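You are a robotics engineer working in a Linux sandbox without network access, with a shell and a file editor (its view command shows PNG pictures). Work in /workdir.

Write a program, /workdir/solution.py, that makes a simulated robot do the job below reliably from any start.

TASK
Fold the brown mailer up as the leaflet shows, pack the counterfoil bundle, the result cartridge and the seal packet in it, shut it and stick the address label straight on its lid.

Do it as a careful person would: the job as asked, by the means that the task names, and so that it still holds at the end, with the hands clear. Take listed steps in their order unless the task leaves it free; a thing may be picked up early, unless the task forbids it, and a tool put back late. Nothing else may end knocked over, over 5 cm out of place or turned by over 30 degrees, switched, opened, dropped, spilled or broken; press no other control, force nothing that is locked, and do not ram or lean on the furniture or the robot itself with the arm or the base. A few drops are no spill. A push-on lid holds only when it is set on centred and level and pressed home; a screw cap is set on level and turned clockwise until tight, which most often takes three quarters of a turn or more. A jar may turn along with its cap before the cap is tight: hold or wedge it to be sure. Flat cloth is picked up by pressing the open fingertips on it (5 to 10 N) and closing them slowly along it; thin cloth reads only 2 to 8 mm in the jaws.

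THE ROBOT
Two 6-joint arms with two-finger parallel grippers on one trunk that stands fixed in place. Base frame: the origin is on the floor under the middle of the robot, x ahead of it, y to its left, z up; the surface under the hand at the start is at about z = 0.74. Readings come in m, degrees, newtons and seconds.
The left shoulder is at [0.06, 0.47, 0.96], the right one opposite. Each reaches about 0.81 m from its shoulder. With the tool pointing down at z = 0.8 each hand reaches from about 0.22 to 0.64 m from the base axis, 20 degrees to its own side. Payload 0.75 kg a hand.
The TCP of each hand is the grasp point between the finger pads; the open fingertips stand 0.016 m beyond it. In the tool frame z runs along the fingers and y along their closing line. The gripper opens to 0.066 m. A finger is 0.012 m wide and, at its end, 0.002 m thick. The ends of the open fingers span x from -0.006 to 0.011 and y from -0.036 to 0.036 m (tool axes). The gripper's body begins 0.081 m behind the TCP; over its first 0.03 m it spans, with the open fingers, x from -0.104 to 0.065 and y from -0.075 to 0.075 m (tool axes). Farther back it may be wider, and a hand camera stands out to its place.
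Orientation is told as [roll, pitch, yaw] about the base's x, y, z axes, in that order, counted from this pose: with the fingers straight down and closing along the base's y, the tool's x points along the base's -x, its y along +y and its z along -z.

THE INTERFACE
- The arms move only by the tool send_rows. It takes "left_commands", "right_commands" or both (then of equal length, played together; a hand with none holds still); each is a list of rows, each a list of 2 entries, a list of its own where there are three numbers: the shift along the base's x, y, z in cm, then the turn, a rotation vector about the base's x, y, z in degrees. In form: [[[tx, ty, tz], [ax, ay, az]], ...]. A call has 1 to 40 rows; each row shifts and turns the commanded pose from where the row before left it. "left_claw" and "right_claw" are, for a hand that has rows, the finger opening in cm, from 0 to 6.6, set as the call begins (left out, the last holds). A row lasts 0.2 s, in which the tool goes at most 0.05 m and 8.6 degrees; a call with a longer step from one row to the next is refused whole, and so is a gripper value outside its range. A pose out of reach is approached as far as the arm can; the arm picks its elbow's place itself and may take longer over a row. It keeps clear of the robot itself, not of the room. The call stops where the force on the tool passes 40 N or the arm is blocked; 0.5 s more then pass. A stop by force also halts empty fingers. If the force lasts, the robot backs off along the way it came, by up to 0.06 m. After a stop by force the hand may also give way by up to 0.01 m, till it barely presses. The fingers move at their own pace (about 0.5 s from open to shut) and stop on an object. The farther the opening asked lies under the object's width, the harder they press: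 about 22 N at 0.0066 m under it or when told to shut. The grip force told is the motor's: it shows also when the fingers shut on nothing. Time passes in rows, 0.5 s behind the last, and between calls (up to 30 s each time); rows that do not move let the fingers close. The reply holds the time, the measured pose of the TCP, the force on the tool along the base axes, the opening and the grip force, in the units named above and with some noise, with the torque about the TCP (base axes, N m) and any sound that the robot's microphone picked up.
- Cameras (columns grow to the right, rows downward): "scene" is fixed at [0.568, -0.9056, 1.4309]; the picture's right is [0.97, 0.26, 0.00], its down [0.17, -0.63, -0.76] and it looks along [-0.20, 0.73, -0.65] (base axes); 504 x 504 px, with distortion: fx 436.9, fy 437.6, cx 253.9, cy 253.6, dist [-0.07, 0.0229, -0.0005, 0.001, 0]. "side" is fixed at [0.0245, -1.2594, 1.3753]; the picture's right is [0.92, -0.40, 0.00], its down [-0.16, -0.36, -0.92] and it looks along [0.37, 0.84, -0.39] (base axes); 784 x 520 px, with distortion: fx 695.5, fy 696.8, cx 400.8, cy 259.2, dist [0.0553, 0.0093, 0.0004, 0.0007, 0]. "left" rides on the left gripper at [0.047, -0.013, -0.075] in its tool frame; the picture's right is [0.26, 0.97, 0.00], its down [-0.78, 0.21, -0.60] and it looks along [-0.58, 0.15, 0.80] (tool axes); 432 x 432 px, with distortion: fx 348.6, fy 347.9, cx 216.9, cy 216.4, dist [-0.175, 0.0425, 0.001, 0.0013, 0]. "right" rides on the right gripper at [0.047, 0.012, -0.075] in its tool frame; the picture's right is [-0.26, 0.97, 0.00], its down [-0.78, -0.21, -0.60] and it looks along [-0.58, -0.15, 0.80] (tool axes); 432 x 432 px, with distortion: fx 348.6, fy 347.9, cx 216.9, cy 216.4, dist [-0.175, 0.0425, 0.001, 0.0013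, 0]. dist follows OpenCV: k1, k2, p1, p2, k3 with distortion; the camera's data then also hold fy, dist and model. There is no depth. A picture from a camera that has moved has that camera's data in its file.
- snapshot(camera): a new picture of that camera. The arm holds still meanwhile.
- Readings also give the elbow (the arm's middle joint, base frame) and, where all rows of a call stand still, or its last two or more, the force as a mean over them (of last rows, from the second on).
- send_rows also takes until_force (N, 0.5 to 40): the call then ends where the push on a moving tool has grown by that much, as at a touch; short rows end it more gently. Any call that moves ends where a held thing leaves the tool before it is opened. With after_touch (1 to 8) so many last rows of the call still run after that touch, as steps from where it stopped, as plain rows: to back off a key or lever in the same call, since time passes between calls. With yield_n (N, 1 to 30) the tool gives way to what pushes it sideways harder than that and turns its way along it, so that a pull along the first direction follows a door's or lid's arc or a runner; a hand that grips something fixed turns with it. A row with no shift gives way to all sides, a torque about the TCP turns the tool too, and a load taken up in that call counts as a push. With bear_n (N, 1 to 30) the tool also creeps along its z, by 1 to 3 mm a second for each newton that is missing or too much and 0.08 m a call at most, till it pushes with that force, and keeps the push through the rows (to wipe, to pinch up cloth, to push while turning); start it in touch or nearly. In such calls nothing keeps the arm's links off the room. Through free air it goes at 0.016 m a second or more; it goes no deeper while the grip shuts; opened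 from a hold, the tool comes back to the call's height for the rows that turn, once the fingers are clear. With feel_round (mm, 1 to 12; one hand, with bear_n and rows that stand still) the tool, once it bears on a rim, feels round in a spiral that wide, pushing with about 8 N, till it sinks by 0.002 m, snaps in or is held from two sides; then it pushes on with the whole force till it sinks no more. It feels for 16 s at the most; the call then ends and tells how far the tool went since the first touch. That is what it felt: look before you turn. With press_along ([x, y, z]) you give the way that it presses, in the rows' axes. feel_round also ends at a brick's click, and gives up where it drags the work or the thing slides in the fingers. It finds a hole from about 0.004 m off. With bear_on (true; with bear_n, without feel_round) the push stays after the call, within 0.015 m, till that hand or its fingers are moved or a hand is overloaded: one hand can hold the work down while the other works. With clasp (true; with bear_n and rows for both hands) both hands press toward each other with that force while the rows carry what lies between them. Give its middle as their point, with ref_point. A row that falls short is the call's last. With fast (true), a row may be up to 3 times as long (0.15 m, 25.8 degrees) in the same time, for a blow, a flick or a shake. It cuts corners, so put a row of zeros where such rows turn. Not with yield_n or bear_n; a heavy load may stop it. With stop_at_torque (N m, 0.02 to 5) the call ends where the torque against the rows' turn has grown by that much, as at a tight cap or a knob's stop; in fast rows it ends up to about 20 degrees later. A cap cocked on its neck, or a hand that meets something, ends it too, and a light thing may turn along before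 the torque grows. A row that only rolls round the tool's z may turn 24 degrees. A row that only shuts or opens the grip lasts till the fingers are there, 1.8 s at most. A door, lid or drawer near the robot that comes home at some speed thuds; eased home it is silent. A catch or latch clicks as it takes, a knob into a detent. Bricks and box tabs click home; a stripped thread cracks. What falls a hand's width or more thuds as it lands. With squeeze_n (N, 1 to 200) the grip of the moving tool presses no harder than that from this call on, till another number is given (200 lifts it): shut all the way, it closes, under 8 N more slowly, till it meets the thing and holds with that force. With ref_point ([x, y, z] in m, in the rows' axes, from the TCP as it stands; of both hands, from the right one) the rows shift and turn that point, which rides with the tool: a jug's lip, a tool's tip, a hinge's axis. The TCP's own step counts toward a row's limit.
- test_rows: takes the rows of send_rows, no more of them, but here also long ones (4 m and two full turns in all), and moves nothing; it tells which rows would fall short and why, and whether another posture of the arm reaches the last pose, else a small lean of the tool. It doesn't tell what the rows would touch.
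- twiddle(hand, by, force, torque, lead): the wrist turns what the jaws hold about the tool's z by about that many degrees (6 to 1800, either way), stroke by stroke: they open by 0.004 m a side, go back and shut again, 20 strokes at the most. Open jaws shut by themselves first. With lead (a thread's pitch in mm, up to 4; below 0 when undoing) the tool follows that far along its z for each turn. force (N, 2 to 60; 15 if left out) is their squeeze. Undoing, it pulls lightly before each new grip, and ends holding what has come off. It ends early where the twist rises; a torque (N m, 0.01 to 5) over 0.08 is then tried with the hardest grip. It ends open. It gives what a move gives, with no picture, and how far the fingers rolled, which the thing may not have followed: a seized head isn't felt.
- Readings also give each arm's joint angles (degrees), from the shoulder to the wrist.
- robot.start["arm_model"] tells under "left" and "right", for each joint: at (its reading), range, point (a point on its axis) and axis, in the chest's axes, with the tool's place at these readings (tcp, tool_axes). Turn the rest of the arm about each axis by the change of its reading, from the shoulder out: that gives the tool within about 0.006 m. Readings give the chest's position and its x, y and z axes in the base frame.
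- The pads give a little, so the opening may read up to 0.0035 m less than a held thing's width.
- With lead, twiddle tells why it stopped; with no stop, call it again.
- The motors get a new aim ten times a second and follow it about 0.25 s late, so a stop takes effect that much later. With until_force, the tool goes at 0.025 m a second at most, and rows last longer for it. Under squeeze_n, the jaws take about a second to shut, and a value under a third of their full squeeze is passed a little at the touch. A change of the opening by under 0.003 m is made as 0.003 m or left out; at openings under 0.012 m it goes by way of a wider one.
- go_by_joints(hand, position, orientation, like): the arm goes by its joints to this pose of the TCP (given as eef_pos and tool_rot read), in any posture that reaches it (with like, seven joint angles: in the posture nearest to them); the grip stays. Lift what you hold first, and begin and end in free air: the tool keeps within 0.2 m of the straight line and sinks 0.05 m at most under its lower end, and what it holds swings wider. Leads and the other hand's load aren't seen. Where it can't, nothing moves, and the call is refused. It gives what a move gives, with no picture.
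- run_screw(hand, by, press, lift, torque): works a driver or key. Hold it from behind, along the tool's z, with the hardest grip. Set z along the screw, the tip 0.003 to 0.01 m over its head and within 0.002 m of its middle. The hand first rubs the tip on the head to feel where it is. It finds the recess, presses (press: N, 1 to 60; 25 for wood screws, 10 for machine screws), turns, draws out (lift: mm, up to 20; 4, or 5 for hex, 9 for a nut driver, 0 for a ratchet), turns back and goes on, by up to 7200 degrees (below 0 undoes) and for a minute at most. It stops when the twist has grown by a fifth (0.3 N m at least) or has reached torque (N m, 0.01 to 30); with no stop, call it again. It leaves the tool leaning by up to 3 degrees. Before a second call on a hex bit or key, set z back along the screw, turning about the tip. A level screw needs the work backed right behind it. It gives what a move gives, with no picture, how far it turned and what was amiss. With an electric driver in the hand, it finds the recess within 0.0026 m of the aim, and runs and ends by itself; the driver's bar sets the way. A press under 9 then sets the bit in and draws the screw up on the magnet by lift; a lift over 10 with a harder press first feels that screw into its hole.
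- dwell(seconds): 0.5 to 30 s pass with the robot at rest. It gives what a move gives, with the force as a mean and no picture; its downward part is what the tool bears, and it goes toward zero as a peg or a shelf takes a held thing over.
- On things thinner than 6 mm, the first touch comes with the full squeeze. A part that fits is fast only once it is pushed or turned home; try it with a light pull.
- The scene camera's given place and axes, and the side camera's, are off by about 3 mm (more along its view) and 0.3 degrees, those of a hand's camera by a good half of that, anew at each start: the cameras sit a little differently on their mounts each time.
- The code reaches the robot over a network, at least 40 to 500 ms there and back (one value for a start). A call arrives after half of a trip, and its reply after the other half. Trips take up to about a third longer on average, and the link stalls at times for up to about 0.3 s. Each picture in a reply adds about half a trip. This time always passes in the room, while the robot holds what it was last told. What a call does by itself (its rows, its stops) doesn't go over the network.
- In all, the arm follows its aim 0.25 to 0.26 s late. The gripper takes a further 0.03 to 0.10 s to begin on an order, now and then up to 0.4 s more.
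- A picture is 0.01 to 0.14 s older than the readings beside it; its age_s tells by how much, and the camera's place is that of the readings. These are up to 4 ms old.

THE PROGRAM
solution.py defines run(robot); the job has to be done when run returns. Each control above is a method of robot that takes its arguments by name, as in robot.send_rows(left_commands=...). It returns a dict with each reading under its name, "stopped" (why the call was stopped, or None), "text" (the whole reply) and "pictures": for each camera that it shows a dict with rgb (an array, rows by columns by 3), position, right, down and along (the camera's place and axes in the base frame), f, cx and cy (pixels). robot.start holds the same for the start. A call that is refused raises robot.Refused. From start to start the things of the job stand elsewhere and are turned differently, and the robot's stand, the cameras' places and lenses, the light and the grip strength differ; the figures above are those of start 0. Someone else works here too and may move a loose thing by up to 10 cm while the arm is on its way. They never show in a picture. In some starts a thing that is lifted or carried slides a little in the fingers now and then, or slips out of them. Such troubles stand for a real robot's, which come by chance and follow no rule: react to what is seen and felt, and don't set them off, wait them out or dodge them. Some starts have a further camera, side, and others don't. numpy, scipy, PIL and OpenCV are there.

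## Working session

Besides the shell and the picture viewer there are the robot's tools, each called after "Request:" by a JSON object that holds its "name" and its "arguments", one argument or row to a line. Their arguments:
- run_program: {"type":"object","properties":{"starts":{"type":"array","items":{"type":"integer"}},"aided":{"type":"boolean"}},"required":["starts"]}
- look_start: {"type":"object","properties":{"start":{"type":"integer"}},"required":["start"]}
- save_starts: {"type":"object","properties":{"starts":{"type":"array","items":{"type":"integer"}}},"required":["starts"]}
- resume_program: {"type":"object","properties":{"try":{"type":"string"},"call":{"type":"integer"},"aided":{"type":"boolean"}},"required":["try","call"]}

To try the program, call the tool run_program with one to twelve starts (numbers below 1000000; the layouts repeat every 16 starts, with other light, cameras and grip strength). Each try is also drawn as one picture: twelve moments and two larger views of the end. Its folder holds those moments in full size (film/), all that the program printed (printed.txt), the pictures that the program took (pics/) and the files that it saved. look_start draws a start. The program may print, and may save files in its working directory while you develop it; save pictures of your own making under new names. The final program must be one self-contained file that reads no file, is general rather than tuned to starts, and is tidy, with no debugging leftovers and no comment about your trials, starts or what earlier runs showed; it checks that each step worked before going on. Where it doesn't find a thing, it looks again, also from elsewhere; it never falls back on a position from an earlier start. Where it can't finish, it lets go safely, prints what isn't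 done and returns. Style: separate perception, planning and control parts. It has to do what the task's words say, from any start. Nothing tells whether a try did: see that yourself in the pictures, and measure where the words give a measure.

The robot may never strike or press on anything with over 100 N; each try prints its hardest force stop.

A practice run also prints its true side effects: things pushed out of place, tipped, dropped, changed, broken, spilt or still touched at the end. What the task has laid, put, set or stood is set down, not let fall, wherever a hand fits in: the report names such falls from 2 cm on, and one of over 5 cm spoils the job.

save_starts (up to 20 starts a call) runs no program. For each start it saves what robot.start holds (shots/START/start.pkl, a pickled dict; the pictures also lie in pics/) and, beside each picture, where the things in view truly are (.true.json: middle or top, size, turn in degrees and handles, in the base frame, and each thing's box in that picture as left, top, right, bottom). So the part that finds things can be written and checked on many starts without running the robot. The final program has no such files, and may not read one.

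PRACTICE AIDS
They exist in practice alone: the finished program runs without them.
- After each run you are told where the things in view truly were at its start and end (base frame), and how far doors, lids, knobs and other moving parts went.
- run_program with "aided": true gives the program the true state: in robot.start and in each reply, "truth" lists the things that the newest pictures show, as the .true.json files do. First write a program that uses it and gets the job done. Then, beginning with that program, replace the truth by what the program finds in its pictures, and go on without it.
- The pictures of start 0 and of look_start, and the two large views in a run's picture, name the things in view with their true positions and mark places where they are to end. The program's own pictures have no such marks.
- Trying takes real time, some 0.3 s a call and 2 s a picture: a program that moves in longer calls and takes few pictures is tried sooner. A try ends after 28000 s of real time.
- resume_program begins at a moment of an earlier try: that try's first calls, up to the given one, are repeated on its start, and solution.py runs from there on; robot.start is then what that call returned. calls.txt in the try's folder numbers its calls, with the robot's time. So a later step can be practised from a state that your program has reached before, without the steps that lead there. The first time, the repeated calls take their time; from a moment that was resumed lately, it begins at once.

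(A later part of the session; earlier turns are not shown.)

```bash
cd /workdir && cat src/0_head.py src/1_model.py src/4_plan.py src/5_control.py
```

```text
"""Fold the brown mailer, pack the three things, shut it and stick the address label on its lid.

Lengths are in mm, angles in degrees and forces in N. Places are given in the bench frame: x to
the robot's right, y ahead of it, z up from the bench top. The mailer's own frame has its origin
under the middle of its base, x toward its right side and y toward its lid.
"""
import re
from collections import namedtuple
from contextlib import suppress
from copy import copy
from itertools import product

import cv2
import numpy as np
from scipy.ndimage import (distance_transform_edt, gaussian_filter1d, gaussian_gradient_magnitude,
                           map_coordinates, maximum_filter)
from scipy.spatial.transform import Rotation


class Failure(Exception):
    """A step could not be done."""


# --------------------------------------------------------------------------------------------
# Geometry
# --------------------------------------------------------------------------------------------

X, Y, Z = np.eye(3)
ZERO = np.zeros(3)


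def vec(*parts):
    return np.array(parts, float)


def norm(v):
    return np.linalg.norm(v, axis=-1)


def unit(v):
    v = np.asarray(v, float)
    return v / np.maximum(norm(v), 1e-12)[..., None]


def cos_sin(angle):
    return vec(np.cos(np.radians(angle)), np.sin(np.radians(angle)))


def angle_of(x, y):
    return np.degrees(np.arctan2(y, x))


def wrapped(angle, period=360):
    return (angle + period / 2) % period - period / 2


def turn(vector):
    """Rotation matrix of a rotation vector."""
    return cv2.Rodrigues(np.radians(np.asarray(vector, float)))[0]


def turn_vector(matrix):
    return np.degrees(Rotation.from_matrix(matrix).as_rotvec())


class Pose:
    """A frame: its origin p and its axes, the columns of R."""

    def __init__(self, p, R=np.eye(3)):
        self.p, self.R = np.asarray(p, float), R

    @classmethod
    def flat(cls, x, y, yaw, z=0):
        return cls((x, y, z), turn(yaw * Z))

    @property
    def yaw(self):
        return angle_of(*self.R[:2, 0])

    def __mul__(self, inner):
        return Pose(self.p + self.R @ inner.p, self.R @ inner.R)

    def inverse(self):
        return Pose(-self.p @ self.R, self.R.T)

    def outer(self, points):
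        return np.asarray(points, float) @ self.R.T + self.p

    def inner(self, points):
        return (np.asarray(points, float) - self.p) @ self.R

    def nudged(self, change):
        """This frame shifted along and turned about its own axes."""
        return self * Pose(change[:3], turn(change[3:]))

    def change_to(self, other):
        between = self.inverse() * other
        return np.r_[between.p, turn_vector(between.R)]


def at_height(points, z):
    points = np.asarray(points, float)
    return np.concatenate([points, np.full(points.shape[:-1] + (1,), float(z))], -1)


def mirrored(half):
    return half + [(-x, y) for x, y in half[::-1]]


def rectangle(left, right, near, far):
    return vec((right, far), (right, near), (left, near), (left, far))


def along_edges(corners, spacing, closed=True):
    """Points spread along a polyline, and the line's direction at each."""
    corners = np.asarray(corners, float)
    ends = np.roll(corners, -1, 0) if closed else corners[1:]
    points, ways = [], []
    for a, b in zip(corners, ends):
        count = int(norm(b - a) / spacing)
        if count >= 2:
            points += [a + (b - a) * (k + .5) / count for k in range(count)]
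            ways += [unit(b - a)] * count
    return np.array(points), np.array(ways)


def robust_fit(misfit, start, tolerance, restraint=1e-9):
    """Gauss-Newton steps in which misfits beyond a tolerance count less, and a restraint draws
    the values to zero. Gives the best values, their misfits and the Jacobian."""
    values = np.array(start, float)
    for _ in range(2):
        off = misfit(values)
        slopes = np.array([misfit(values + d) - off for d in 1e-3 * np.eye(len(values))]).T / 1e-3
        step = np.zeros(len(values))
        for power in (.5, .5, .5, .5, .5, .5, .75, .75, 1, 1, 1, 1):
            weighted = slopes.T / (1 + ((off + slopes @ step) / tolerance)**2)**power
            step = -np.linalg.solve(weighted @ slopes + restraint * np.eye(len(values)),
                                    weighted @ off + restraint * values)
        values = values + step
    return values, misfit(values), slopes


# --------------------------------------------------------------------------------------------
# Models: the arms and the mailer
# --------------------------------------------------------------------------------------------

SIDE = {'left': -1, 'right': 1}
OTHER = {'left': 'right', 'right': 'left'}
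ROBOT = Pose.flat(0, 0, 90, -740)           # the robot's base frame
UPPER_ARM, UPPER_CRANK = np.hypot(59.55, 300), angle_of(300, 59.55)
FOREARM, WRIST_TO_TCP = 300, 199.7
TIPS = Pose((4, 0, 16))                     # midway between the fingertips, seen from the TCP
FULL_OPENING = 66
HAND_BLOCKS = vec(((-19, -75, -111), (16, 75, -78)), ((38, -25, -103), (63, 25, -79)),
                  ((-114, -25, -154), (21, 25, -108)), ((-39, -35, -246), (31, 35, -151)))
PLATFORM = at_height(np.mgrid[-600:601:15, 88:179:15].reshape(2, -1).T, 80)     # the arms' table


def shoulder(hand):
    return vec(470 * SIDE[hand], 60, 220)


def arm_chain(hand, q):
    """The TCP's pose for six joint angles, with a point on each joint's axis and that axis."""
    s = SIDE[hand]
    links = ((ZERO, s * Z, q[0] + 90 * s), (ZERO, Y, q[1]), (vec(59.55, 0, 300), Y, q[2] - 90),
             (FOREARM * X, s * X, q[3]), (ZERO, Y, q[4]), (ZERO, s * X, q[5]))
    frame, points, axes = Pose(shoulder(hand)), [], []
    for offset, axis, angle in links:
        frame = frame * Pose(offset, turn(axis * angle))
        points.append(frame.p)
        axes.append(frame.R @ axis)
    return frame * Pose(WRIST_TO_TCP * X, turn(90 * Y)), np.array(points), np.array(axes)


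def tcp_pose(hand, q):
    return arm_chain(hand, q)[0]


def joint_angles(hand, tcp):
    """The elbow-up joint angles that put the TCP at a pose, or None where it is too far."""
    s = SIDE[hand]
    wrist = tcp.outer(-WRIST_TO_TCP * Z) - shoulder(hand)
    far = norm(wrist)
    if far > UPPER_ARM + FOREARM:
        return None
    waist = angle_of(*wrist[:2])
    rise = np.degrees(np.arccos((UPPER_ARM**2 + far**2 - FOREARM**2) / (2 * UPPER_ARM * far)))
    bend = np.degrees(np.arccos((UPPER_ARM**2 + FOREARM**2 - far**2) / (2 * UPPER_ARM * FOREARM)))
    lift = angle_of(wrist[2], norm(wrist[:2])) - rise - UPPER_CRANK
    elbow = 180 - bend + UPPER_CRANK
    M = (turn(waist * Z) @ turn((lift + elbow - 90) * Y)).T @ tcp.R @ turn(-90 * Y)
    return vec(s * wrapped(waist - 90), lift, elbow, s * angle_of(-M[2, 0], M[1, 0]),
               np.degrees(np.arccos(np.clip(M[0, 0], -1, 1))), s * angle_of(M[0, 2], M[0, 1]))


CARD = 3
BLANK = mirrored([
    (55, 277), (64, 274.5), (70.5, 268), (73, 259), (73, 217), (77, 216), (78, 209.5), (133, 190),
    (133, 162), (126, 150), (117, 139), (105, 129.5), (92, 123), (80, 120), (85, 114), (106, 114),
    (133, 98), (133, 58), (129, 54), (133, 51.5), (155, 51.5), (156, 48), (223.5, 46),
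    (223.5, -46), (156, -48), (155, -51.5), (133, -51.5), (129, -54), (133, -58), (133, -98),
    (106, -114), (85, -114), (85, -116.5), (11, -116.5), (8, -109), (3, -106)])
Panel = namedtuple('Panel', 'parent hinge out outline')  # as it lies in the flat blank


def list_panels():
    def across(parent, y, half):
        return Panel(parent, y * Y, np.sign(y) * Y, mirrored(half))

    panels = {
        'base': across(None, 0, [(88, 51.5), (88, -51.5)]),
        'front wall': across('base', -51.5, [(85, -51.5), (85, -116.5), (11, -116.5), (6, -107)]),
        'back wall': across('base', 51.5, [(85, 116.5), (85, 51.5)]),
        'lid': across('back wall', 116.5, [(77, 216.3), (77, 116.5)]),
        'tuck flap': across('lid', 216.3, BLANK[:4] + [(73, 216.3)])}
    for side, s in SIDE.items():
        for name, parent, outline in (
                ('front ear', 'front wall',
                 [(85, -54), (129, -54), (133, -58), (133, -98), (106, -114), (85, -114)]),
                ('back ear', 'back wall',
                 [(85, 114), (106, 114), (133, 98), (133, 58), (129, 54), (85, 54)]),
                ('lid wing', 'lid', [(77, 209.8), *BLANK[7:13], (77, 119.5)]),
                ('outer wall', 'base', [(88, 51.5), (153, 51.5), (153, -51.5), (88, -51.5)]),
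                ('wall top', f'{side} outer wall', [(153, 48), (160, 48), (160, -48), (153, -48)]),
                ('inner wall', f'{side} wall top', [(160, 48), (223.5, 46), (223.5, -46), (160, -48)])):
            panels[f'{side} {name}'] = Panel(parent, s * outline[0][0] * X, s * X,
                                             [(s * x, y) for x, y in outline[::s]])
    return panels


PANELS = list_panels()


def side_panels(side):
    return [f'{side} outer wall', f'{side} wall top', f'{side} inner wall']


def panel_poses(angles, place=Pose(ZERO)):
    """For each panel, the pose that takes it from the flat blank to where these folds put it."""
    poses = {None: place * Pose(CARD / 2 * Z)}
    for name, (parent, hinge, out, _) in PANELS.items():
        fold = turn(vec(out[1], -out[0], 0) * angles.get(name, 0))
        poses[name] = poses[parent] * Pose(hinge - fold @ hinge, fold)
    return poses


Thing = namedtuple('Thing', 'name size tint least_light')   # its looks against the bench top's
CARTRIDGE = Thing('result cartridge', (44, 68, 17), (-.25, .52), .1)
PACKET = Thing('seal packet', (36, 75, 16), (-.42, -.2), .1)
BUNDLE = Thing('counterfoil bundle', (45, 85, 16), (.1, .17), .3)
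THINGS = (CARTRIDGE, PACKET, BUNDLE)

LABEL = rectangle(-27.5, 27.5, -37.5, 37.5)     # its near end stands out over the feeder's edge
FEEDER, FEEDER_HEIGHT = rectangle(-60, 60, -14, 104), 75


def footprint(thing, margin=0):
    x, y = vec(*thing.size[:2]) / 2 + margin
    return at_height(rectangle(-x, x, -y, y), 0)


# --------------------------------------------------------------------------------------------
# Planning: hand orientations and fingertip paths
# --------------------------------------------------------------------------------------------

FINGERS_DOWN = np.array([[0, -1, 0], [-1, 0, 0], [0, 0, -1.]])


class Aim(Pose):
    """Where the fingertips are to be, and the force with which they push there."""

    def __init__(self, p, R, push=ZERO):
        super().__init__(p, R)
        self.push = np.asarray(push, float)

    def within(self, frame):
        return Aim(frame.outer(self.p), frame.R @ self.R, frame.R @ self.push)

    def shifted(self, shift, push=ZERO):
        return Aim(self.p + shift, self.R, push)


def hand_axes(hand, tilt=0, lean=0, spin=0):
    """Fingers down and closing along x, the camera on the near side. Then the camera is spun
    outward and round, and the hand's body tilted to its own side and leaned ahead."""
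    s = SIDE[hand]
    return turn(-lean * X) @ turn(s * tilt * Y) @ turn(s * spin * Z) @ FINGERS_DOWN


def finger_at(point, axes, side, opening, push=ZERO):
    """The aim that puts one fingertip, the one toward side, at a point."""
    across = axes[:, 1] * np.sign(axes[:, 1] @ side)
    return Aim(point - across * opening / 2, axes, push)


def looking_at(hand, point, axes, distance):
    """The aim from which the hand's camera has a point in the middle of its picture."""
    s = SIDE[hand]
    return Aim(point - axes @ (distance * unit((-.58, -.15 * s, .8)) + (43, 12 * s, -91)), axes)


def label_pinch(back, z, pitch, yaw):
    """The right hand's aim, in the label's frame, so far behind and over its pinch on the label."""
    return Aim((0, -back, z), hand_axes('right', 0, pitch - 90, 90)).within(Pose.flat(0, -28, yaw))


def side_wall_point(outer, knee, along=63.5):
    """Place (x, z) on the outside of the right inner wall, for the outer wall's angle and the
    sum of the two folds between the walls."""
    return (vec(88, 1.5) + 65 * cos_sin(outer) + 7 * cos_sin(outer + knee / 2)
            + along * cos_sin(outer + knee) + 1.5 * cos_sin(outer + knee - 90))


def ear_point(hand, wall, out, up):
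    """A point on an upright ear of the back wall: so far out from that wall, and so far up it."""
    c, n = cos_sin(wall)
    return vec(85 * SIDE[hand], 51.5 + up * c - out * n, 1.5 + up * n + out * c)


# --------------------------------------------------------------------------------------------
# Control: moving the fingertips along paths, with pushes
# --------------------------------------------------------------------------------------------

JOINT_STIFFNESS = np.radians(vec(150, 275, 227, 60, 116, 60)) * 1000    # N mm a degree
TOOL_DOWN = np.diag([-1., 1, -1])
ROW_LIMITS = vec(4.9, 8.5)                  # cm and degrees
PUSH_PER_ROW = 4


class Stopped(Failure):
    """The robot ended a move early."""


def sag_and_friction(q):
    """By how much the joints give under the arm's weight, and by how much they trail."""
    reach = (UPPER_ARM * cos_sin(q[1] + UPPER_CRANK)[1] + FOREARM * cos_sin(q[1] + q[2])[1]) / 1000
    return vec(0, 2.65 * reach, .2, 0, .1, 0), vec(.15, .13 + 1.6 * reach, .39, .27, .2, .15)


def swing(a, b):
    """The shortest turn that takes the fingers' direction from one pose to another."""
    axis = np.cross(a.R[:, 2], b.R[:, 2])
    return unit(axis) * angle_of(a.R[:, 2] @ b.R[:, 2], norm(axis))


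class Arm:
    """One arm's readings, its aim, and the command that makes its soft joints meet that aim."""

    def __init__(self, hand, calibration, reply):
        self.hand, self.calibration, self.shut = hand, calibration, False
        self.read(reply)
        self.forget_aim()

    def read(self, reply):
        def reading(name):
            return np.array(reply[f'{self.hand}_{name}'], float)

        axes = Rotation.from_euler('xyz', reading('tool_rot'), degrees=True).as_matrix() @ TOOL_DOWN
        q = joint_angles(self.hand, ROBOT * Pose(1000 * reading('eef_pos'), axes))
        self.q = np.delete(reading('joint angles'), 2) if q is None else q
        self.force = ROBOT.R @ reading('contact_force')
        self.opening = 1000 * reading('grip_width')

    def tips_at(self, q, push=ZERO):
        tips = self.calibration.tcp(self.hand, q) * TIPS
        return Aim(tips.p, tips.R, push)

    @property
    def tips(self):
        return self.tips_at(self.q)

    def forget_aim(self):
        self.command = ROBOT.inverse() * tcp_pose(self.hand, self.q - sag_and_friction(self.q)[0])
        self.aim_q, self.push, self.moving = self.q, ZERO, np.zeros(6)

    @property
    def aim(self):
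        return self.tips_at(self.aim_q, self.push)

    def posture(self, tips):
        """The joint readings with the fingertips at a pose, or None where they can't be."""
        q = joint_angles(self.hand,
                         self.calibration.feet[self.hand].inverse() * tips * TIPS.inverse())
        if q is not None:
            q = q - self.calibration.joints[self.hand]
            if q[2] > 22 and 6 < q[4] < 122 and max(abs(q[3]), abs(q[5])) < 173:
                return q
        return None

    def reach(self, tips):
        q = self.posture(tips)
        if q is None:
            raise Failure(f'the {self.hand} hand cannot reach {tips.p.round()}')
        return q

    def way_to(self, goal):
        """The shift, swing and roll from the aim to a goal; the roll suits the last joint."""
        start = self.aim
        tilt = swing(start, goal)
        roll = turn_vector((turn(tilt) @ start.R).T @ goal.R)[2]
        by_joint = SIDE[self.hand] * (self.reach(goal)[5] - self.aim_q[5])
        return goal.p - start.p, tilt, by_joint + wrapped(roll - by_joint)

    def rows_needed(self, goal, step, twist):
        shift, tilt, roll = self.way_to(goal)
        return int(np.ceil(max(1, norm(shift) / step, np.hypot(norm(tilt), roll) / twist,
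                               norm(goal.push - self.push) / PUSH_PER_ROW) - 1e-3))

    def aims_to(self, goal, count):
        start = self.aim
        shift, tilt, roll = self.way_to(goal)
        return [Aim(start.p + t * shift, turn(t * tilt) @ start.R @ turn(t * roll * Z),
                    start.push + t * (goal.push - start.push)) for t in np.arange(1, count + 1) / count]

    def way_by_joints(self, goal):
        """Aims on which the joints turn evenly, kept from sinking under the straight line."""
        aims = map(self.tips_at, np.linspace(self.aim_q, self.reach(goal), 11))
        heights = np.linspace(self.aim.p[2], goal.p[2], 11)
        return [self.lifted(aim, height) for aim, height in zip(aims, heights)][1:-1] + [goal]

    def lifted(self, aim, height):
        """An aim lifted to a height, and drawn toward the shoulder if the arm is too short."""
        aim = aim.shifted(max(0, height - aim.p[2]) * Z)
        out = aim.outer(-TIPS.p - WRIST_TO_TCP * Z) - shoulder(self.hand)
        return aim.shifted(-max(0, norm(out) - 594) * unit(out * (1, 1, 0)))

    def trouble(self, path, obstacles=PLATFORM):
        """How near a path comes to the joints' limits and to obstacles; infinite if it can't be."""
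        if any(self.posture(aim) is None for aim in path):
            return np.inf
        arm, worst = copy(self), 0
        arm.aim_q = self.posture(path[0])
        for goal in path:
            for aim in arm.aims_to(goal, arm.rows_needed(goal, 30, 10)):
                q = arm.posture(aim)
                if q is None or q[4] < 9:
                    return np.inf
                gap = min(hand_clearance(aim, obstacles), hand_clearance(tcp_pose(self.hand, q) * TIPS, PLATFORM))
                if gap < 3:
                    return np.inf
                excess = np.r_[abs(q[2:] - (88, 0, 65, 0)) - (48, 150, 40, 150), 20 - gap]
                arm.aim_q, worst = q, max(worst, norm(np.maximum(excess, 0) / 15)**2)
        return worst

    def row(self, aim):
        q = self.reach(aim)
        self.moving = np.clip(self.moving + (q - self.aim_q) / .1, -1, 1)
        self.aim_q, self.push = q, aim.push
        tcp, points, axes = arm_chain(self.hand, q)
        strain = np.cross(axes, tcp.outer(TIPS.p) - points) @ aim.push / JOINT_STIFFNESS
        sag, friction = sag_and_friction(q)
        wanted = ROBOT.inverse() * tcp_pose(self.hand, q - sag + friction * self.moving + strain)
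        shift = np.round((wanted.p - self.command.p) / 10, 2)
        twist = np.round(turn_vector(wanted.R @ self.command.R.T), 1)
        self.command = Pose(self.command.p + 10 * shift, turn(twist) @ self.command.R)
        return shift, twist


class Rig:
    """Both arms and the cameras."""

    def __init__(self, robot):
        self.robot, self.calibration, self.clicked = robot, Calibration(), False
        self.arms = {hand: Arm(hand, self.calibration, robot.start) for hand in SIDE}

    def read(self, reply):
        self.clicked |= 'click' in reply['text']
        for arm in self.arms.values():
            arm.read(reply)

    def anchor(self, hand):
        """Gives a free arm a known command where it stands."""
        arm = self.arms[hand]
        q = arm.q
        command = ROBOT.inverse() * tcp_pose(hand, q - sag_and_friction(q)[0])
        position = np.round(command.p / 1000, 4)
        angles = Rotation.from_matrix(command.R @ TOOL_DOWN).as_euler('xyz', True).round(1)
        self.read(self.robot.go_by_joints(hand=hand, position=position.tolist(), orientation=angles.tolist(),
                                          like=np.insert(q, 2, 0).round(1).tolist()))
        arm.forget_aim()
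        axes = Rotation.from_euler('xyz', angles, degrees=True).as_matrix() @ TOOL_DOWN
        arm.aim_q, arm.command = q, Pose(1000 * position, axes)

    def plan(self, paths, step, twist):
        """The hands' aims for each row."""
        arms, steps = {hand: copy(self.arms[hand]) for hand in paths}, []
        for k in range(max(map(len, paths.values()))):
            goals = {hand: path[min(k, len(path) - 1)] for hand, path in paths.items()}
            count = max(arms[hand].rows_needed(goal, step, twist) for hand, goal in goals.items())
            for aims in zip(*(arms[hand].aims_to(goal, count) for hand, goal in goals.items())):
                steps.append(dict(zip(paths, aims)))
                for hand, aim in steps[-1].items():
                    arms[hand].aim_q, arms[hand].push = arms[hand].reach(aim), aim.push
        return steps

    def send(self, steps, options):
        """Sends as many steps as one call takes. Gives those not done, and why the call stopped."""
        rows, origins = {hand: [] for hand in steps[0]}, []
        for k, aims in enumerate(steps):
            if len(origins) > 37:
                break
            shifts = np.array([self.arms[hand].row(aim) for hand, aim in aims.items()])
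            pieces = 1 + int((norm(shifts) // ROW_LIMITS).max())
            origins += [k] * pieces
            for hand, shift in zip(aims, shifts):
                rows[hand] += [(shift / pieces).tolist()] * pieces
        reply = self.robot.send_rows(**{f'{hand}_commands': rows[hand] for hand in rows}, **options)
        self.read(reply)
        stop = reply['stopped']
        if not stop and max(map(float, re.findall(r'short by ([\d.]+) m', reply['text'])), default=0) > .008:
            raise Stopped('a move fell short')
        row = re.search(r'row (\d+)', stop or '')
        return steps[origins[min(int(row[1]), len(origins)) - 1] if row else origins[-1] + 1:], stop

    def move(self, paths, opening=None, step=30, twist=7, rest=0, **options):
        """Takes hands through their aims together, at most step and twist to a row. Card that
        slides out of moving or open fingers stops the robot; then the move is taken up again."""
        steps = self.plan({hand: np.ravel(path) for hand, path in paths.items()}, step, twist)
        steps += steps[-1:] * rest
        for hand in paths if opening is not None else ():
            options[f'{hand}_claw'], self.arms[hand].shut = float(opening) / 10, opening == 0
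        harmless = [f'({hand} hand): the held thing left' for hand, arm in self.arms.items()
                    if f'{hand}_claw' in options or not arm.shut]
        stops = 0
        while steps:
            steps, stop = self.send(steps, options)
            if stop:
                stops += 1
                steps = [{hand: aims.get(hand, arm.aim) for hand, arm in self.arms.items()} for aims in steps]
                for arm in self.arms.values():
                    arm.forget_aim()
                if stops > 3 or not any(words in stop for words in harmless):
                    raise Stopped(stop)
                if steps:
                    steps[:1] = self.plan({hand: [aim] for hand, aim in steps[0].items()}, step, twist)

    def grip(self, hands, opening, **options):
        self.move({hand: self.arms[hand].aim for hand in hands}, opening, **options)

    def wait(self, seconds):
        self.read(self.robot.dwell(seconds=seconds))

    def view(self, camera):
        picture = self.robot.snapshot(camera=camera)['pictures'][camera]
        view = View(camera, picture, self.arms[camera].q if camera in SIDE else None)
        view.pose = self.calibration.camera_pose(view)
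        view.bench_tint = self.calibration.bench_tints.get(camera, view.bench_tint)
        return view
```

```bash
cd /workdir && cat src/7_pack.py src/8_label.py src/9_run.py src/3_track.py dev/harness.py dev/x4.py
```

```text
class Packer(Worker):
    """Carries the three things out of the way, and into the box."""

    def reach_for(self, thing, carry):
        """Comes down on a thing and follows it by eye; False if it lies elsewhere."""
        hand, arm = carry.hand, self.rig.arms[carry.hand]
        self.stand_by(OTHER[hand])
        if norm(arm.aim.p - carry.over_start(75).p) > 130:
            way = [arm.lifted(aim, 95) for aim in (arm.aim, *carry.round_the_lid()[::-1])]
            self.travel(hand, [aim for aim in way if arm.posture(aim) is not None])
        for height in (75, 30):
            self.travel(hand, [carry.over_start(height)], FULL_OPENING)
            seen = self.things[thing] = find_thing(thing, [self.rig.view(hand)], carry.start.p)
            if seen and abs(wrapped(seen.yaw - carry.start.yaw)) > 90:
                seen *= HALF_TURN
            if not seen or norm(carry.start.change_to(seen)) > 20:
                return False
            carry.start = seen
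        return True

    def take(self, thing, carry):
        self.rig.move({carry.hand: [carry.over_start(0).shifted(20 * Z), carry.over_start(0)]},
                      min(FULL_OPENING, thing.size[0] + 22), step=8)
        self.rig.grip([carry.hand], 0, rest=3, squeeze_n=GENTLE_GRIP)
        return abs(self.rig.arms[carry.hand].opening - thing.size[0]) < 7

    def put_down(self, thing, carry):
        hand = carry.hand
        self.rig.move({hand: carry.path()}, step=18, twist=6, rest=1)
        held = self.rig.arms[hand].tips * carry.grip.inverse()
        put = carry.put.shifted(-(slide_in_grip(thing, self.rig.view(hand), held) or 0) * carry.goal.R[:, 1])
        if carry.box:
            beside, over = Aim(carry.box.outer((130 * SIDE[hand], 0, 82)), put.R), put.shifted((82 - put.p[2]) * Z)
            self.rig.move({hand: [beside, over, over, put.shifted(12 * Z)]}, step=16)
        self.rig.move({hand: put.shifted(-Z)}, step=5, rest=1)
        self.things[thing] = carry.goal

    def release(self, thing, hand):
        arm = self.rig.arms[hand]
        self.rig.grip([hand], min(FULL_OPENING, max(thing.size[0], arm.opening) + 7), squeeze_n=200)
        self.go(hand, [self.aim(hand).shifted(20 * Z), self.above(hand, 85)], step=12)

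    def carry(self, thing, carry):
        """Moves a thing as planned; False if it was not found there or not caught."""
        if not self.reach_for(thing, carry):
            return False
        caught = self.take(thing, carry)
        if caught:
            self.things[thing] = None
            self.put_down(thing, carry)
        self.release(thing, carry.hand)
        return caught

    def search(self, thing):
        """Where a thing was last seen or, if it is lost, where it shows now."""
        views = []
        for (x, y), spin, hand in product(((300, 400), (230, 540), (400, 520), (330, 290), (130, 470)), (60,), SIDE):
            look = looking_at(hand, vec(SIDE[hand] * x, y, 0), hand_axes(hand, 0, 0, spin), 330)
            if not self.things[thing] and self.rig.arms[hand].trouble([look], self.obstacles()) < 2:
                self.stand_by(OTHER[hand])
                self.travel(hand, [self.above(hand, 170).within(self.place), look], FULL_OPENING)
                views.append(self.rig.view(hand))
                self.things[thing] = find_thing(thing, views)
        self.things[thing] = self.things[thing] or find_thing(thing, [self.rig.view('scene')])
        if not self.things[thing]:
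            raise Failure(f'the {thing.name} is not to be found')
        return self.things[thing]

    def park(self, thing):
        """Sets a thing down beside the work, where it can be taken for packing."""
        pose, box, arms = self.search(thing), self.plan.work_place, self.rig.arms
        lying = {other: pose for other, pose in self.things.items() if pose}
        now, later = self.obstacles(), mailer_rims({'back wall': 90}, box)
        for spot in self.plan.parking_spots(thing, lying):
            if (norm(pose.change_to(spot)) > 20 and Carry.easiest(arms, later, spot, box * SLOTS[thing], box)
                    and (carry := Carry.easiest(arms, now, pose, spot))):
                return self.carry(thing, carry)
        raise Failure(f'there is no room for the {thing.name}')

    def lies_in_box(self, thing):
        self.stand_by('left')
        self.go('right', [self.aside('right'), looking_at('right', vec(5, 5, 20), hand_axes('right', 0, -30, 180), 205)],
                FULL_OPENING, rest=1)
        view = self.rig.view('right')
        self.go('right', self.aside('right'))
        inside = self.place.outer(at_height(grid_about((0, 0), 78, 1)[30:-30], 25))
        return view.from_above(colour_mask(thing, view), inside).sum() > 300

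    def pack(self, thing):
        if not self.things[thing] and self.lies_in_box(thing):
            return True
        self.locate()
        carry = Carry.easiest(self.rig.arms, self.obstacles(), self.search(thing),
                              self.place * SLOTS[thing], self.place)
        if not carry:
            self.park(thing)
        elif self.carry(thing, carry):
            self.things[thing] = None
            return self.lies_in_box(thing)
        return False


class Labeller(Worker):
    """Takes the label off its feeder and sticks it on the shut lid."""

    def see_label(self, guess):
        """The label's pose on the feeder, from two close looks; None if it is not there."""
        views = []
        for angles in ((0, 15, 10), (0, -20, 30), (-15, 0, 90), (0, -25, 170), (20, -20, 20), (0, 0, 60)):
            look = looking_at('right', guess.p, hand_axes('right', *angles), 230)
            if len(views) < 2 and self.rig.arms['right'].trouble([look]) < 1:
                self.travel('right', [look], FULL_OPENING)
                views.append(self.rig.view('right'))
        return fit_label(views, guess) if views else None

    def peel_label(self):
        """Pinches the label's free end and lifts it off; gives the hand's yaw against it."""
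        self.label = self.see_label(self.label) or self.search_label([])

        def way(pitch, yaw):
            c, n = cos_sin(pitch)
            return [label_pinch(back, z, pitch, yaw).within(self.label) for back, z in (
                (25, 110), (45 * c, 45 * n + 30), (34 * c, 34 * n - 2), (0, 0),
                (1, 6), (5, 16), (12, 32), (22, 55), (25, 110))]

        def cost(angles):
            return self.rig.arms['right'].trouble(way(*angles)) + angles[0] / 12 + abs(angles[1]) / 8

        pitch, yaw = min(product(range(25, 61, 5), range(-16, 17, 4)), key=cost)
        path = way(pitch, yaw)
        self.travel('right', path[:3], 26)
        self.rig.move({'right': path[3]}, step=6, rest=1)
        self.rig.grip(['right'], 0, rest=2)
        self.rig.move({'right': path[4:]}, step=4)
        return yaw

    def lay_label(self, yaw):
        """Lays the pinched label on the lid, as the left camera sees it; False if none is held."""
        def holding(z, back=0, pitch=18):
            return label_pinch(back, z, pitch, yaw).within(spot)

        def presser(z, force=0):
            return Aim((0, 20, z), hand_axes('left', 25, 10, 0), -force * Z).within(LABEL_SPOT)

        spot = LABEL_SPOT
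        self.locate(['left'])
        self.travel('right', [holding(115).within(self.place)])
        self.move({'left': looking_at('left', spot.p + 12 * Z, hand_axes('left', 12, 0, 90), 260),
                   'right': holding(48)}, step=15, rest=2)
        hanging = self.rig.arms['right'].tips * label_pinch(0, 0, -5, yaw).inverse()
        seen = fit_label([self.rig.view('left')], hanging)
        if not seen:
            return False
        spot = LABEL_SPOT * (seen.inverse() * hanging)
        self.go('right', [holding(45), holding(7)], step=4)
        self.go('left', [presser(85).shifted(-100 * X), presser(45), presser(7)], 6)
        self.go('left', presser(0, 7), step=3, rest=2)
        self.go('right', holding(10), 8, rest=1)
        self.go('right', [holding(11, 7), holding(13, 17), holding(24, 20, 26)], step=3)
        self.go('right', [holding(65, 22, 26), holding(75, 22, 26).shifted(150 * X)])
        self.go('left', self.way_off('left', 20 * Z))
        return True

    def press_label(self):
        hand = 'right' if self.place.outer(LABEL_SPOT.p)[0] > 0 else 'left'
        self.stand_by(OTHER[hand])
        self.go(hand, [self.above(hand), Aim(50 * Z, hand_axes(hand, 0, -10, 0)).within(LABEL_SPOT)])
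        for opening, y in product((14, 42), (28, 10, -10, -28)):
            spot = Aim((0, y, 0), hand_axes(hand, 0, -10, 0)).within(LABEL_SPOT)
            self.go(hand, spot.shifted(10 * Z), opening)
            self.go(hand, [spot.shifted(3 * Z)] + [spot.shifted(ZERO, -9 * Z)] * 4 + [spot.shifted(10 * Z)], step=4)

    def label_on_lid(self):
        """The label's pose in the mailer's frame, or None if it does not lie flat on the lid."""
        self.stand_by('right')
        self.go('left', [self.above('left'), looking_at('left', LABEL_SPOT.p, hand_axes('left', 15, 20, 0), 220)],
                FULL_OPENING, rest=1)
        seen = fit_label([self.rig.view('left')], self.place * LABEL_SPOT)
        return seen and self.place.inverse() * seen

    def search_label(self, views):
        """The label's pose on its feeder, by these pictures or by more."""
        for x, y, spin in ((380, 450, 0), (330, 300, 60), (300, 550, 30), (450, 380, -20), (350, 430, 90)):
            look = looking_at('right', vec(x, y, 40), hand_axes('right', 0, 10, spin), 380)
            if (guess := views and find_label(views)) and (label := self.see_label(guess)):
                return label
            if self.rig.arms['right'].trouble([look]) < np.inf:
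                self.travel('right', [look], FULL_OPENING)
                views = views[-2:] + [self.rig.view('right')]
        raise Failure('the address label is not to be found')

    def stick_label(self):
        self.stand_by('left')
        return self.lay_label(self.peel_label())

    def smooth_label(self):
        self.press_label()
        seen = self.label_on_lid()
        if seen and abs(seen.yaw) > 8:
            raise Failure(f'the label is stuck {abs(seen.yaw):.0f} degrees askew')
        return seen


class Job(Folder, Packer, Labeller):
    """The steps in their order, each tried again till it is seen to have worked."""

    def survey(self):
        """Calibrates the arms on the flat blank, finds everything and plans the bench."""
        self.place = WORK_PLACE
        views = self.look_round(SURVEY_LOOKS + CALIBRATION_LOOKS) + [self.rig.view('scene')]
        blank = self.rig.calibration.see_blank(views)
        if not blank:
            return False
        self.place = blank
        self.things = {thing: find_thing(thing, views) for thing in THINGS}
        self.both(self.lookout)
        self.label = self.search_label(views[1:4:2] + views[-1:])
        covered = cells_within(blank.outer(at_height(BLANK, 0)),
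                               *(self.search(thing).outer(footprint(thing, 12)) for thing in THINGS))
        self.plan = BenchPlan(bare_bench(views, covered), self.label, blank)
        return True

    def recalibrate(self):
        self.rig.calibration.see_blank(self.look_round(CALIBRATION_LOOKS))

    def make_room(self):
        for hand in SIDE:
            self.rig.anchor(hand)
        self.insist(self.survey)
        for thing in sorted(THINGS, key=lambda thing: -abs(self.things[thing].p[0])):
            if self.plan.in_the_way(thing, self.things[thing]):
                self.insist(self.park, thing, tries=6)

    def set_out(self):
        for stop in self.plan.route[:-1]:
            self.slide_to(stop, 20)
        self.slide_to(self.plan.front_place)
        self.recalibrate()

    def fold_front(self):
        self.insist(self.raise_front)
        self.slide_to(self.plan.work_place)

    def fold_ears(self):
        for hand in SIDE:
            self.insist(self.fold_back_ear, hand)
        for hand in reversed(SIDE):
            self.insist(self.fold_front_ear, hand)
            self.insist(self.loosen_side, hand)

    def fold_back(self):
        self.raise_back()

    def fold_right(self):
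        self.roll_side('right')
        if not self.seat_tab('right'):
            raise Failure('no click')

    def fold_left(self):
        self.go('right', self.aside('right'))
        self.locate(['right'])
        self.go('right', self.aside('right'))
        self.hold_wall('right', 20)
        self.let_go('left')
        self.locate(['left'])
        self.roll_side('left')
        if not self.seat_tab('left'):
            raise Failure('no click')
        self.go('left', self.aside('left'))
        self.let_go('right')

    def pack_things(self):
        for thing in THINGS:
            self.insist(self.pack, thing, tries=7)

    def shut(self):
        hand = self.nearer_hand
        self.tuck_in(hand)
        self.press_lid(hand)

    def address(self):
        if self.place.p[1] < 358:
            self.slide_to(Pose.flat(self.place.p[0], 385, 0), 15)
        self.insist(self.stick_label)
        self.insist(self.smooth_label, tries=2)

    def flaps(self):
        self.locate()
        self.fold_lid_flaps(self.nearer_hand)


def run(robot):
    job = Job(robot)
    for step in (job.make_room, job.set_out, job.fold_front, job.fold_ears, job.fold_back, job.fold_right,
                 job.fold_left, job.pack_things, job.flaps, job.shut, job.address):
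        try:
            step()
        except (Failure, robot.Refused) as trouble:
            print('Not done:', step.__name__, trouble)
            return
# --------------------------------------------------------------------------------------------
# Perception: the mailer at any stage of folding, by its outline
# --------------------------------------------------------------------------------------------

CORNERS = {name: np.vstack([at_height(panel.outline, z) for z in (-CARD / 2, CARD / 2)])
           for name, panel in PANELS.items()}
RIMS = {name: along_edges(at_height(panel.outline, 0), 3.4) for name, panel in PANELS.items()}
SHRINK = 3


def filled(shape, outlines):
    image = np.zeros(shape, np.uint8)
    for pixels in outlines:
        cv2.fillConvexPoly(image, cv2.convexHull(np.int32(16 * pixels)), 1, shift=4)
    return image


class MailerFit:
    """Fits the mailer's place and folds to pictures. The doubts say how far each fold may be from
    what is expected; the values are changes, in units of these doubts."""

    def __init__(self, views, place, angles, doubts):
        self.views, self.names = views, list(doubts)
        self.expected = np.r_[place.p[:2], place.yaw, [angles[name] for name in doubts]]
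        self.doubts = np.r_[12, 12, 5, list(doubts.values())]
        self.place, self.angles, self.agreement = place, dict(angles), 0
        self.evidence = [view.card_evidence[::SHRINK, ::SHRINK] for view in views]

    def poses(self, values):
        x, y, yaw, *angles = self.expected + self.doubts * values[:len(self.doubts)]
        self.place = Pose.flat(x, y, yaw)
        self.angles.update(zip(self.names, angles))
        return panel_poses(self.angles, self.place)

    def overlap(self, values):
        poses = self.poses(values)
        corners = [poses[name].outer(points) for name, points in CORNERS.items()]
        ends = np.cumsum([len(points) for points in corners])[:-1]
        return sum((seen * filled(seen.shape, np.split(view.pixels(np.vstack(corners)) / SHRINK, ends))).sum()
                   for view, seen in zip(self.views, self.evidence)) - 6 * values[3:] @ values[3:]

    def climb(self, values):
        for step, count in ((1, 1), (.6, 2), (.7, 5), (.4, 2), (.2, 2), (.1, 2)):
            for way in np.eye(len(values)):
                values = max((values + k * step * way for k in sorted(range(-count, count + 1), key=abs)),
                             key=self.overlap)
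        return values

    def outline(self, view, poses):
        """For each panel, the points of its rim that bound the mailer in a picture; and the
        picture's outward direction at these."""
        rims = {}
        for name, (points, ways) in RIMS.items():
            camera = poses[name].inverse() * view.pose
            normals = view.normals(points, ways, camera) * np.sign(camera.p[2])
            thick = view.pixels(points + Z, camera) - view.pixels(points, camera)
            points = points + np.outer(np.sign((thick * normals).sum(1)), CARD / 2 * Z)
            rims[name] = points, view.pixels(points, camera), normals
        covered = filled(view.light.shape, [pixels for _, pixels, _ in rims.values()])
        free = {name: view.shows(pixels) & (sample(covered, pixels + 3 * normals) == 0)
                for name, (_, pixels, normals) in rims.items()}
        return ({name: rims[name][0][free[name]] for name in rims},
                np.vstack([rims[name][2][free[name]] for name in rims]))

    def refine(self, values):
        """Moves the outline onto the pictures' edges; each camera may shift a little."""
        values = np.r_[values, np.zeros(3 * len(self.views))]
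        for reach in (9, 6, 4, 3):
            outlines = [self.outline(view, self.poses(values)) for view in self.views]

            def pixels(values):
                poses, shifts = self.poses(values), values[len(self.doubts):].reshape(-1, 3)
                return [view.pixels(np.vstack([poses[name].outer(rim[name]) for name in rim]) + shift)
                        for view, (rim, _), shift in zip(self.views, outlines, shifts)]

            edges = [(*steepest_fall(view.brownness, at, normals, reach), normals,
                      sample(np.float32(view.lit), at + 3 * normals) > .5)
                     for view, at, (_, normals) in zip(self.views, pixels(values), outlines)]
            found, fall, normals, lit = (np.concatenate(part) for part in zip(*edges))

            def misfit(values):
                return ((np.vstack(pixels(values)) - found) * normals).sum(1) * (fall > 1.2) / 3

            values, off, _ = robust_fit(misfit, values, reach / 12, restraint=1)
        agree = (fall > 1.2) & (abs(off) < .5)
        self.agreement = agree.sum() / max((lit | agree).sum(), 100)
        return self

    def near(self):
        """Begins at what is expected, and also with the folds that are much in doubt undone."""
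        undone = -self.expected / self.doubts * (self.doubts > 20)
        starts = [0 * undone, undone] if abs(undone).max() > 1.5 else [0 * undone]
        return self.refine(max(map(self.climb, starts), key=self.overlap))

    def far(self):
        """Searches the surroundings of the expected place first."""
        grid = np.mgrid[-12:12.1:2, -12:12.1:2, -9:9.1:3].reshape(3, -1).T
        starts = sorted(np.c_[grid, np.zeros((len(grid), len(self.names)))], key=self.overlap)[-4:]
        return self.refine(max(map(self.climb, starts), key=self.overlap))



# ---------------- practice harness (never part of the final program)
import pickle, glob, inspect, traceback, io
def log(*a):
    with open('log.txt', 'a') as f: print(*a, file=f)
def ints(v): return ','.join('%d' % round(x) for x in v)
def short(n): return ''.join(w[0] for w in n.split())
def true_pose(t): return Pose.flat(-1000*t['centre'][1], 1000*t['centre'][0], t['yaw']+90)
class Tape:
    def __init__(s, robot):
        s.robot = robot; s.Refused = robot.Refused; s.f = open('tape.pkl', 'wb'); s.n = -1; s.truth = {}; s.seen = {}; s.job = None; s.shift = Pose(ZERO)
        s.start = s.keep(dict(robot.start))
    def keep(s, r):
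        s.n += 1; pickle.dump((s.n, r), s.f); s.f.flush()
        s.fresh = {t['name'].replace('brown mailer ', ''): t for t in r.get('truth', [])}; s.truth.update(s.fresh); return r
    def true_place(s): return s.shift * true_pose(s.truth['brown mailer'])
    def state(s, tag, hands):
        j = s.job; o = '%d %s' % (s.n, tag); B = s.true_place() if 'brown mailer' in s.truth else j.place
        for h in hands:
            a = j.rig.arms[h]
            o += ' |%s %s e%s F%s w%.0f' % (h[0].upper(), ints(B.inner(a.tips.p)), ints((a.tips.p - a.aim.p) @ B.R), ints(a.force @ B.R), a.opening)
        now = {short(n): round(t['now']) for n, t in sorted(s.fresh.items()) if 'now' in t}
        if 'brown mailer' in s.truth:
            T = true_pose(s.truth['brown mailer'])
            for n, t in s.fresh.items():
                k = n.split()[1][0] + 'w' if n.endswith(' ear') else 'LID' if n.endswith('wing') else 0
                if k and k not in now: u = (ROBOT.R @ t['axis']) @ T.R; now[k] = round(angle_of(u[1] * (-1 if k == 'fw' else 1), u[2]) + 3) % 180 - 3
            now.update(box=ints((*B.p[:2], B.yaw)), tilt=s.truth['brown mailer']['tilt'])
            for n in ('counterfoil bundle', 'result cartridge', 'seal packet', 'address label'):
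                if n in s.fresh:
                    t = s.fresh[n]; P = true_pose(t); Q = T.inverse() * P; P = Q if norm(Q.p) < 90 else P; now[short(n)] = ints((*P.p[:2], 1000*t['centre'][2]-740, P.yaw, t['tilt']))
        ch = {k: v for k, v in now.items() if (k not in s.seen or abs(vec(*v.split(',')) - vec(*s.seen[k].split(','))).max() > 1 if isinstance(v, str) else abs(s.seen.get(k, 0) - v) > 1)}
        s.seen.update(ch)
        if tag.startswith('seat'):
            a, b = (s.truth.get(n, {}).get('now', 0) for n in side_panels(hands[0])[1:]); ch.update(top=a, d=round(7 * cos_sin(a)[1] + 66 * cos_sin(a + b)[1], 1), w=round(j.rig.arms[hands[0]].opening, 1))
        log(o, '|', ' '.join('%s=%s' % kv for kv in ch.items()))
    def __getattr__(s, name):
        def call(**k):
            r = s.keep(getattr(s.robot, name)(**k))
            if name in ('send_rows', 'dwell') and s.job:
                f = inspect.currentframe().f_back
                while f.f_code.co_name in ('move', 'go', 'both', 'grip', 'wait', 'send', '<lambda>'): f = f.f_back
                for a in s.job.rig.arms.values(): a.read(r)
                s.state(f.f_code.co_name[:11], [h for h in SIDE if h + '_commands' in k])
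                extra = [l[:110] for l in r['text'].split('\n') if not l.startswith(('time', 'left_', 'right_', 'chest', 'left joints', 'right joints', 'stops so'))]
                if extra: log('   !!', extra)
            return r
        return call
def practice(cls, stages, old=None, at=None):
    def run(robot):
        tape = Tape(robot); G = globals()
        class Out(pickle.Pickler):
            def persistent_id(s, o): return 'tape' if o is tape else o.__name__ if isinstance(o, type) and G.get(o.__name__) is o else None
        class In(pickle.Unpickler):
            def persistent_load(s, n): return tape if n == 'tape' else G.get(n, cls)
        job = cls(tape); todo = list(stages)
        if old and robot.start.get('time', 1) > 0:
            was, tape.n, tape.truth, tape.shift = In(open(glob.glob('/workdir/runs/%s*/at_%s.pkl' % (old, at))[0], 'rb')).load()
            vars(job).update(vars(was)); todo = todo[[f.__name__ for f in todo].index(at):]
        tape.job = job; view, locate = Rig.view, Worker.locate
        def saving(rig, camera):
            v = view(rig, camera); pickle.dump(dict(n=tape.n, camera=camera, q=v.q, pose=(v.pose.p, v.pose.R), warmth=v.bench_tint, place=(*job.place.p[:2], job.place.yaw), shift=tape.shift.p, truth=dict(tape.truth), fresh=set(tape.fresh), angles=dict(job.angles),
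                tips={h: (a.tips.p, a.tips.R, a.opening) for h, a in job.rig.arms.items()}), open('view%03d.pkl' % tape.n, 'wb')); return v
        told = {}
        def locating(s, *a, **k):
            r = locate(s, *a, **k); o = '%d  SEE ag%.2f' % (tape.n, FITS[-1].agreement if FITS else 0)
            if 'brown mailer' in tape.fresh: d = tape.true_place().inverse() * s.place; o += ' err %.1f,%.1f,%.1f' % (*d.p[:2], d.yaw)
            else: o += ' at ' + ints((*s.place.p[:2], s.place.yaw))
            ch = {n: a for n, a in s.angles.items() if abs(a - told.get(n, 0)) > (1.2 if n in ('front wall', 'back wall', 'lid') else 4)}; told.update(ch)
            log(o, ' '.join('%s~%.0f' % (short(n), a) for n, a in ch.items())); return r
        FITS = []; init = MailerFit.__init__
        def noting(s, *a, **k): FITS[:] = [s]; init(s, *a, **k)
        Rig.view, Worker.locate, MailerFit.__init__ = saving, locating, noting
        try:
            for f in todo:
                with open('at_%s.pkl' % f.__name__, 'wb') as file: Out(file).dump((job, tape.n, tape.truth, tape.shift))
                log('== %s at call %d' % (f.__name__, tape.n)); f(job, tape)
        except Exception as e: log('EXC', repr(e), [(t.name, t.lineno) for t in traceback.extract_tb(e.__traceback__)][1:]); job.rig.view('scene')
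    return run
def end(job, tape): job.rig.view('scene')
def stage(name):
    def f(job,tape): getattr(job,name)()
    f.__name__=name; return f
def P3(P): return P and ints((*P.p[:2],P.yaw))
_survey=Job.survey
def survey(job):
    r=_survey(job); tape=job.rig.robot
    if tape.truth: tape.shift=Pose(job.place.p-true_pose(tape.truth['brown mailer']).p)
    log('shift',tape.shift.p.round(1),[len(s) for s in job.rig.calibration.sightings],'blank',P3(job.place),'things',[P3(p) for p in job.things.values()],'label',P3(job.label),'route',job.plan and [P3(p) for p in job.plan.route+[job.plan.work_place]]); return r
Job.survey=survey
def noted(name,show):
    f=globals()[name]
    def g(*a,**k): r=f(*a,**k); log('   ..',name,show(r,*a)); return r
    globals()[name]=g
noted('find_thing',lambda r,th,*a:(th.name[:6],P3(r))); noted('slide_in_grip',lambda r,*a:r)
noted('fit_label',lambda r,v,p:r and (p.inverse()*r).p[:2].round(1).tolist()+[round((p.inverse()*r).yaw,1)])
JOB,STAGES=Job,[stage(n) for n in 'make_room set_out fold_front fold_ears fold_back fold_right fold_left pack_things flaps shut address'.split()]+[end]; run=practice(JOB,STAGES)
```

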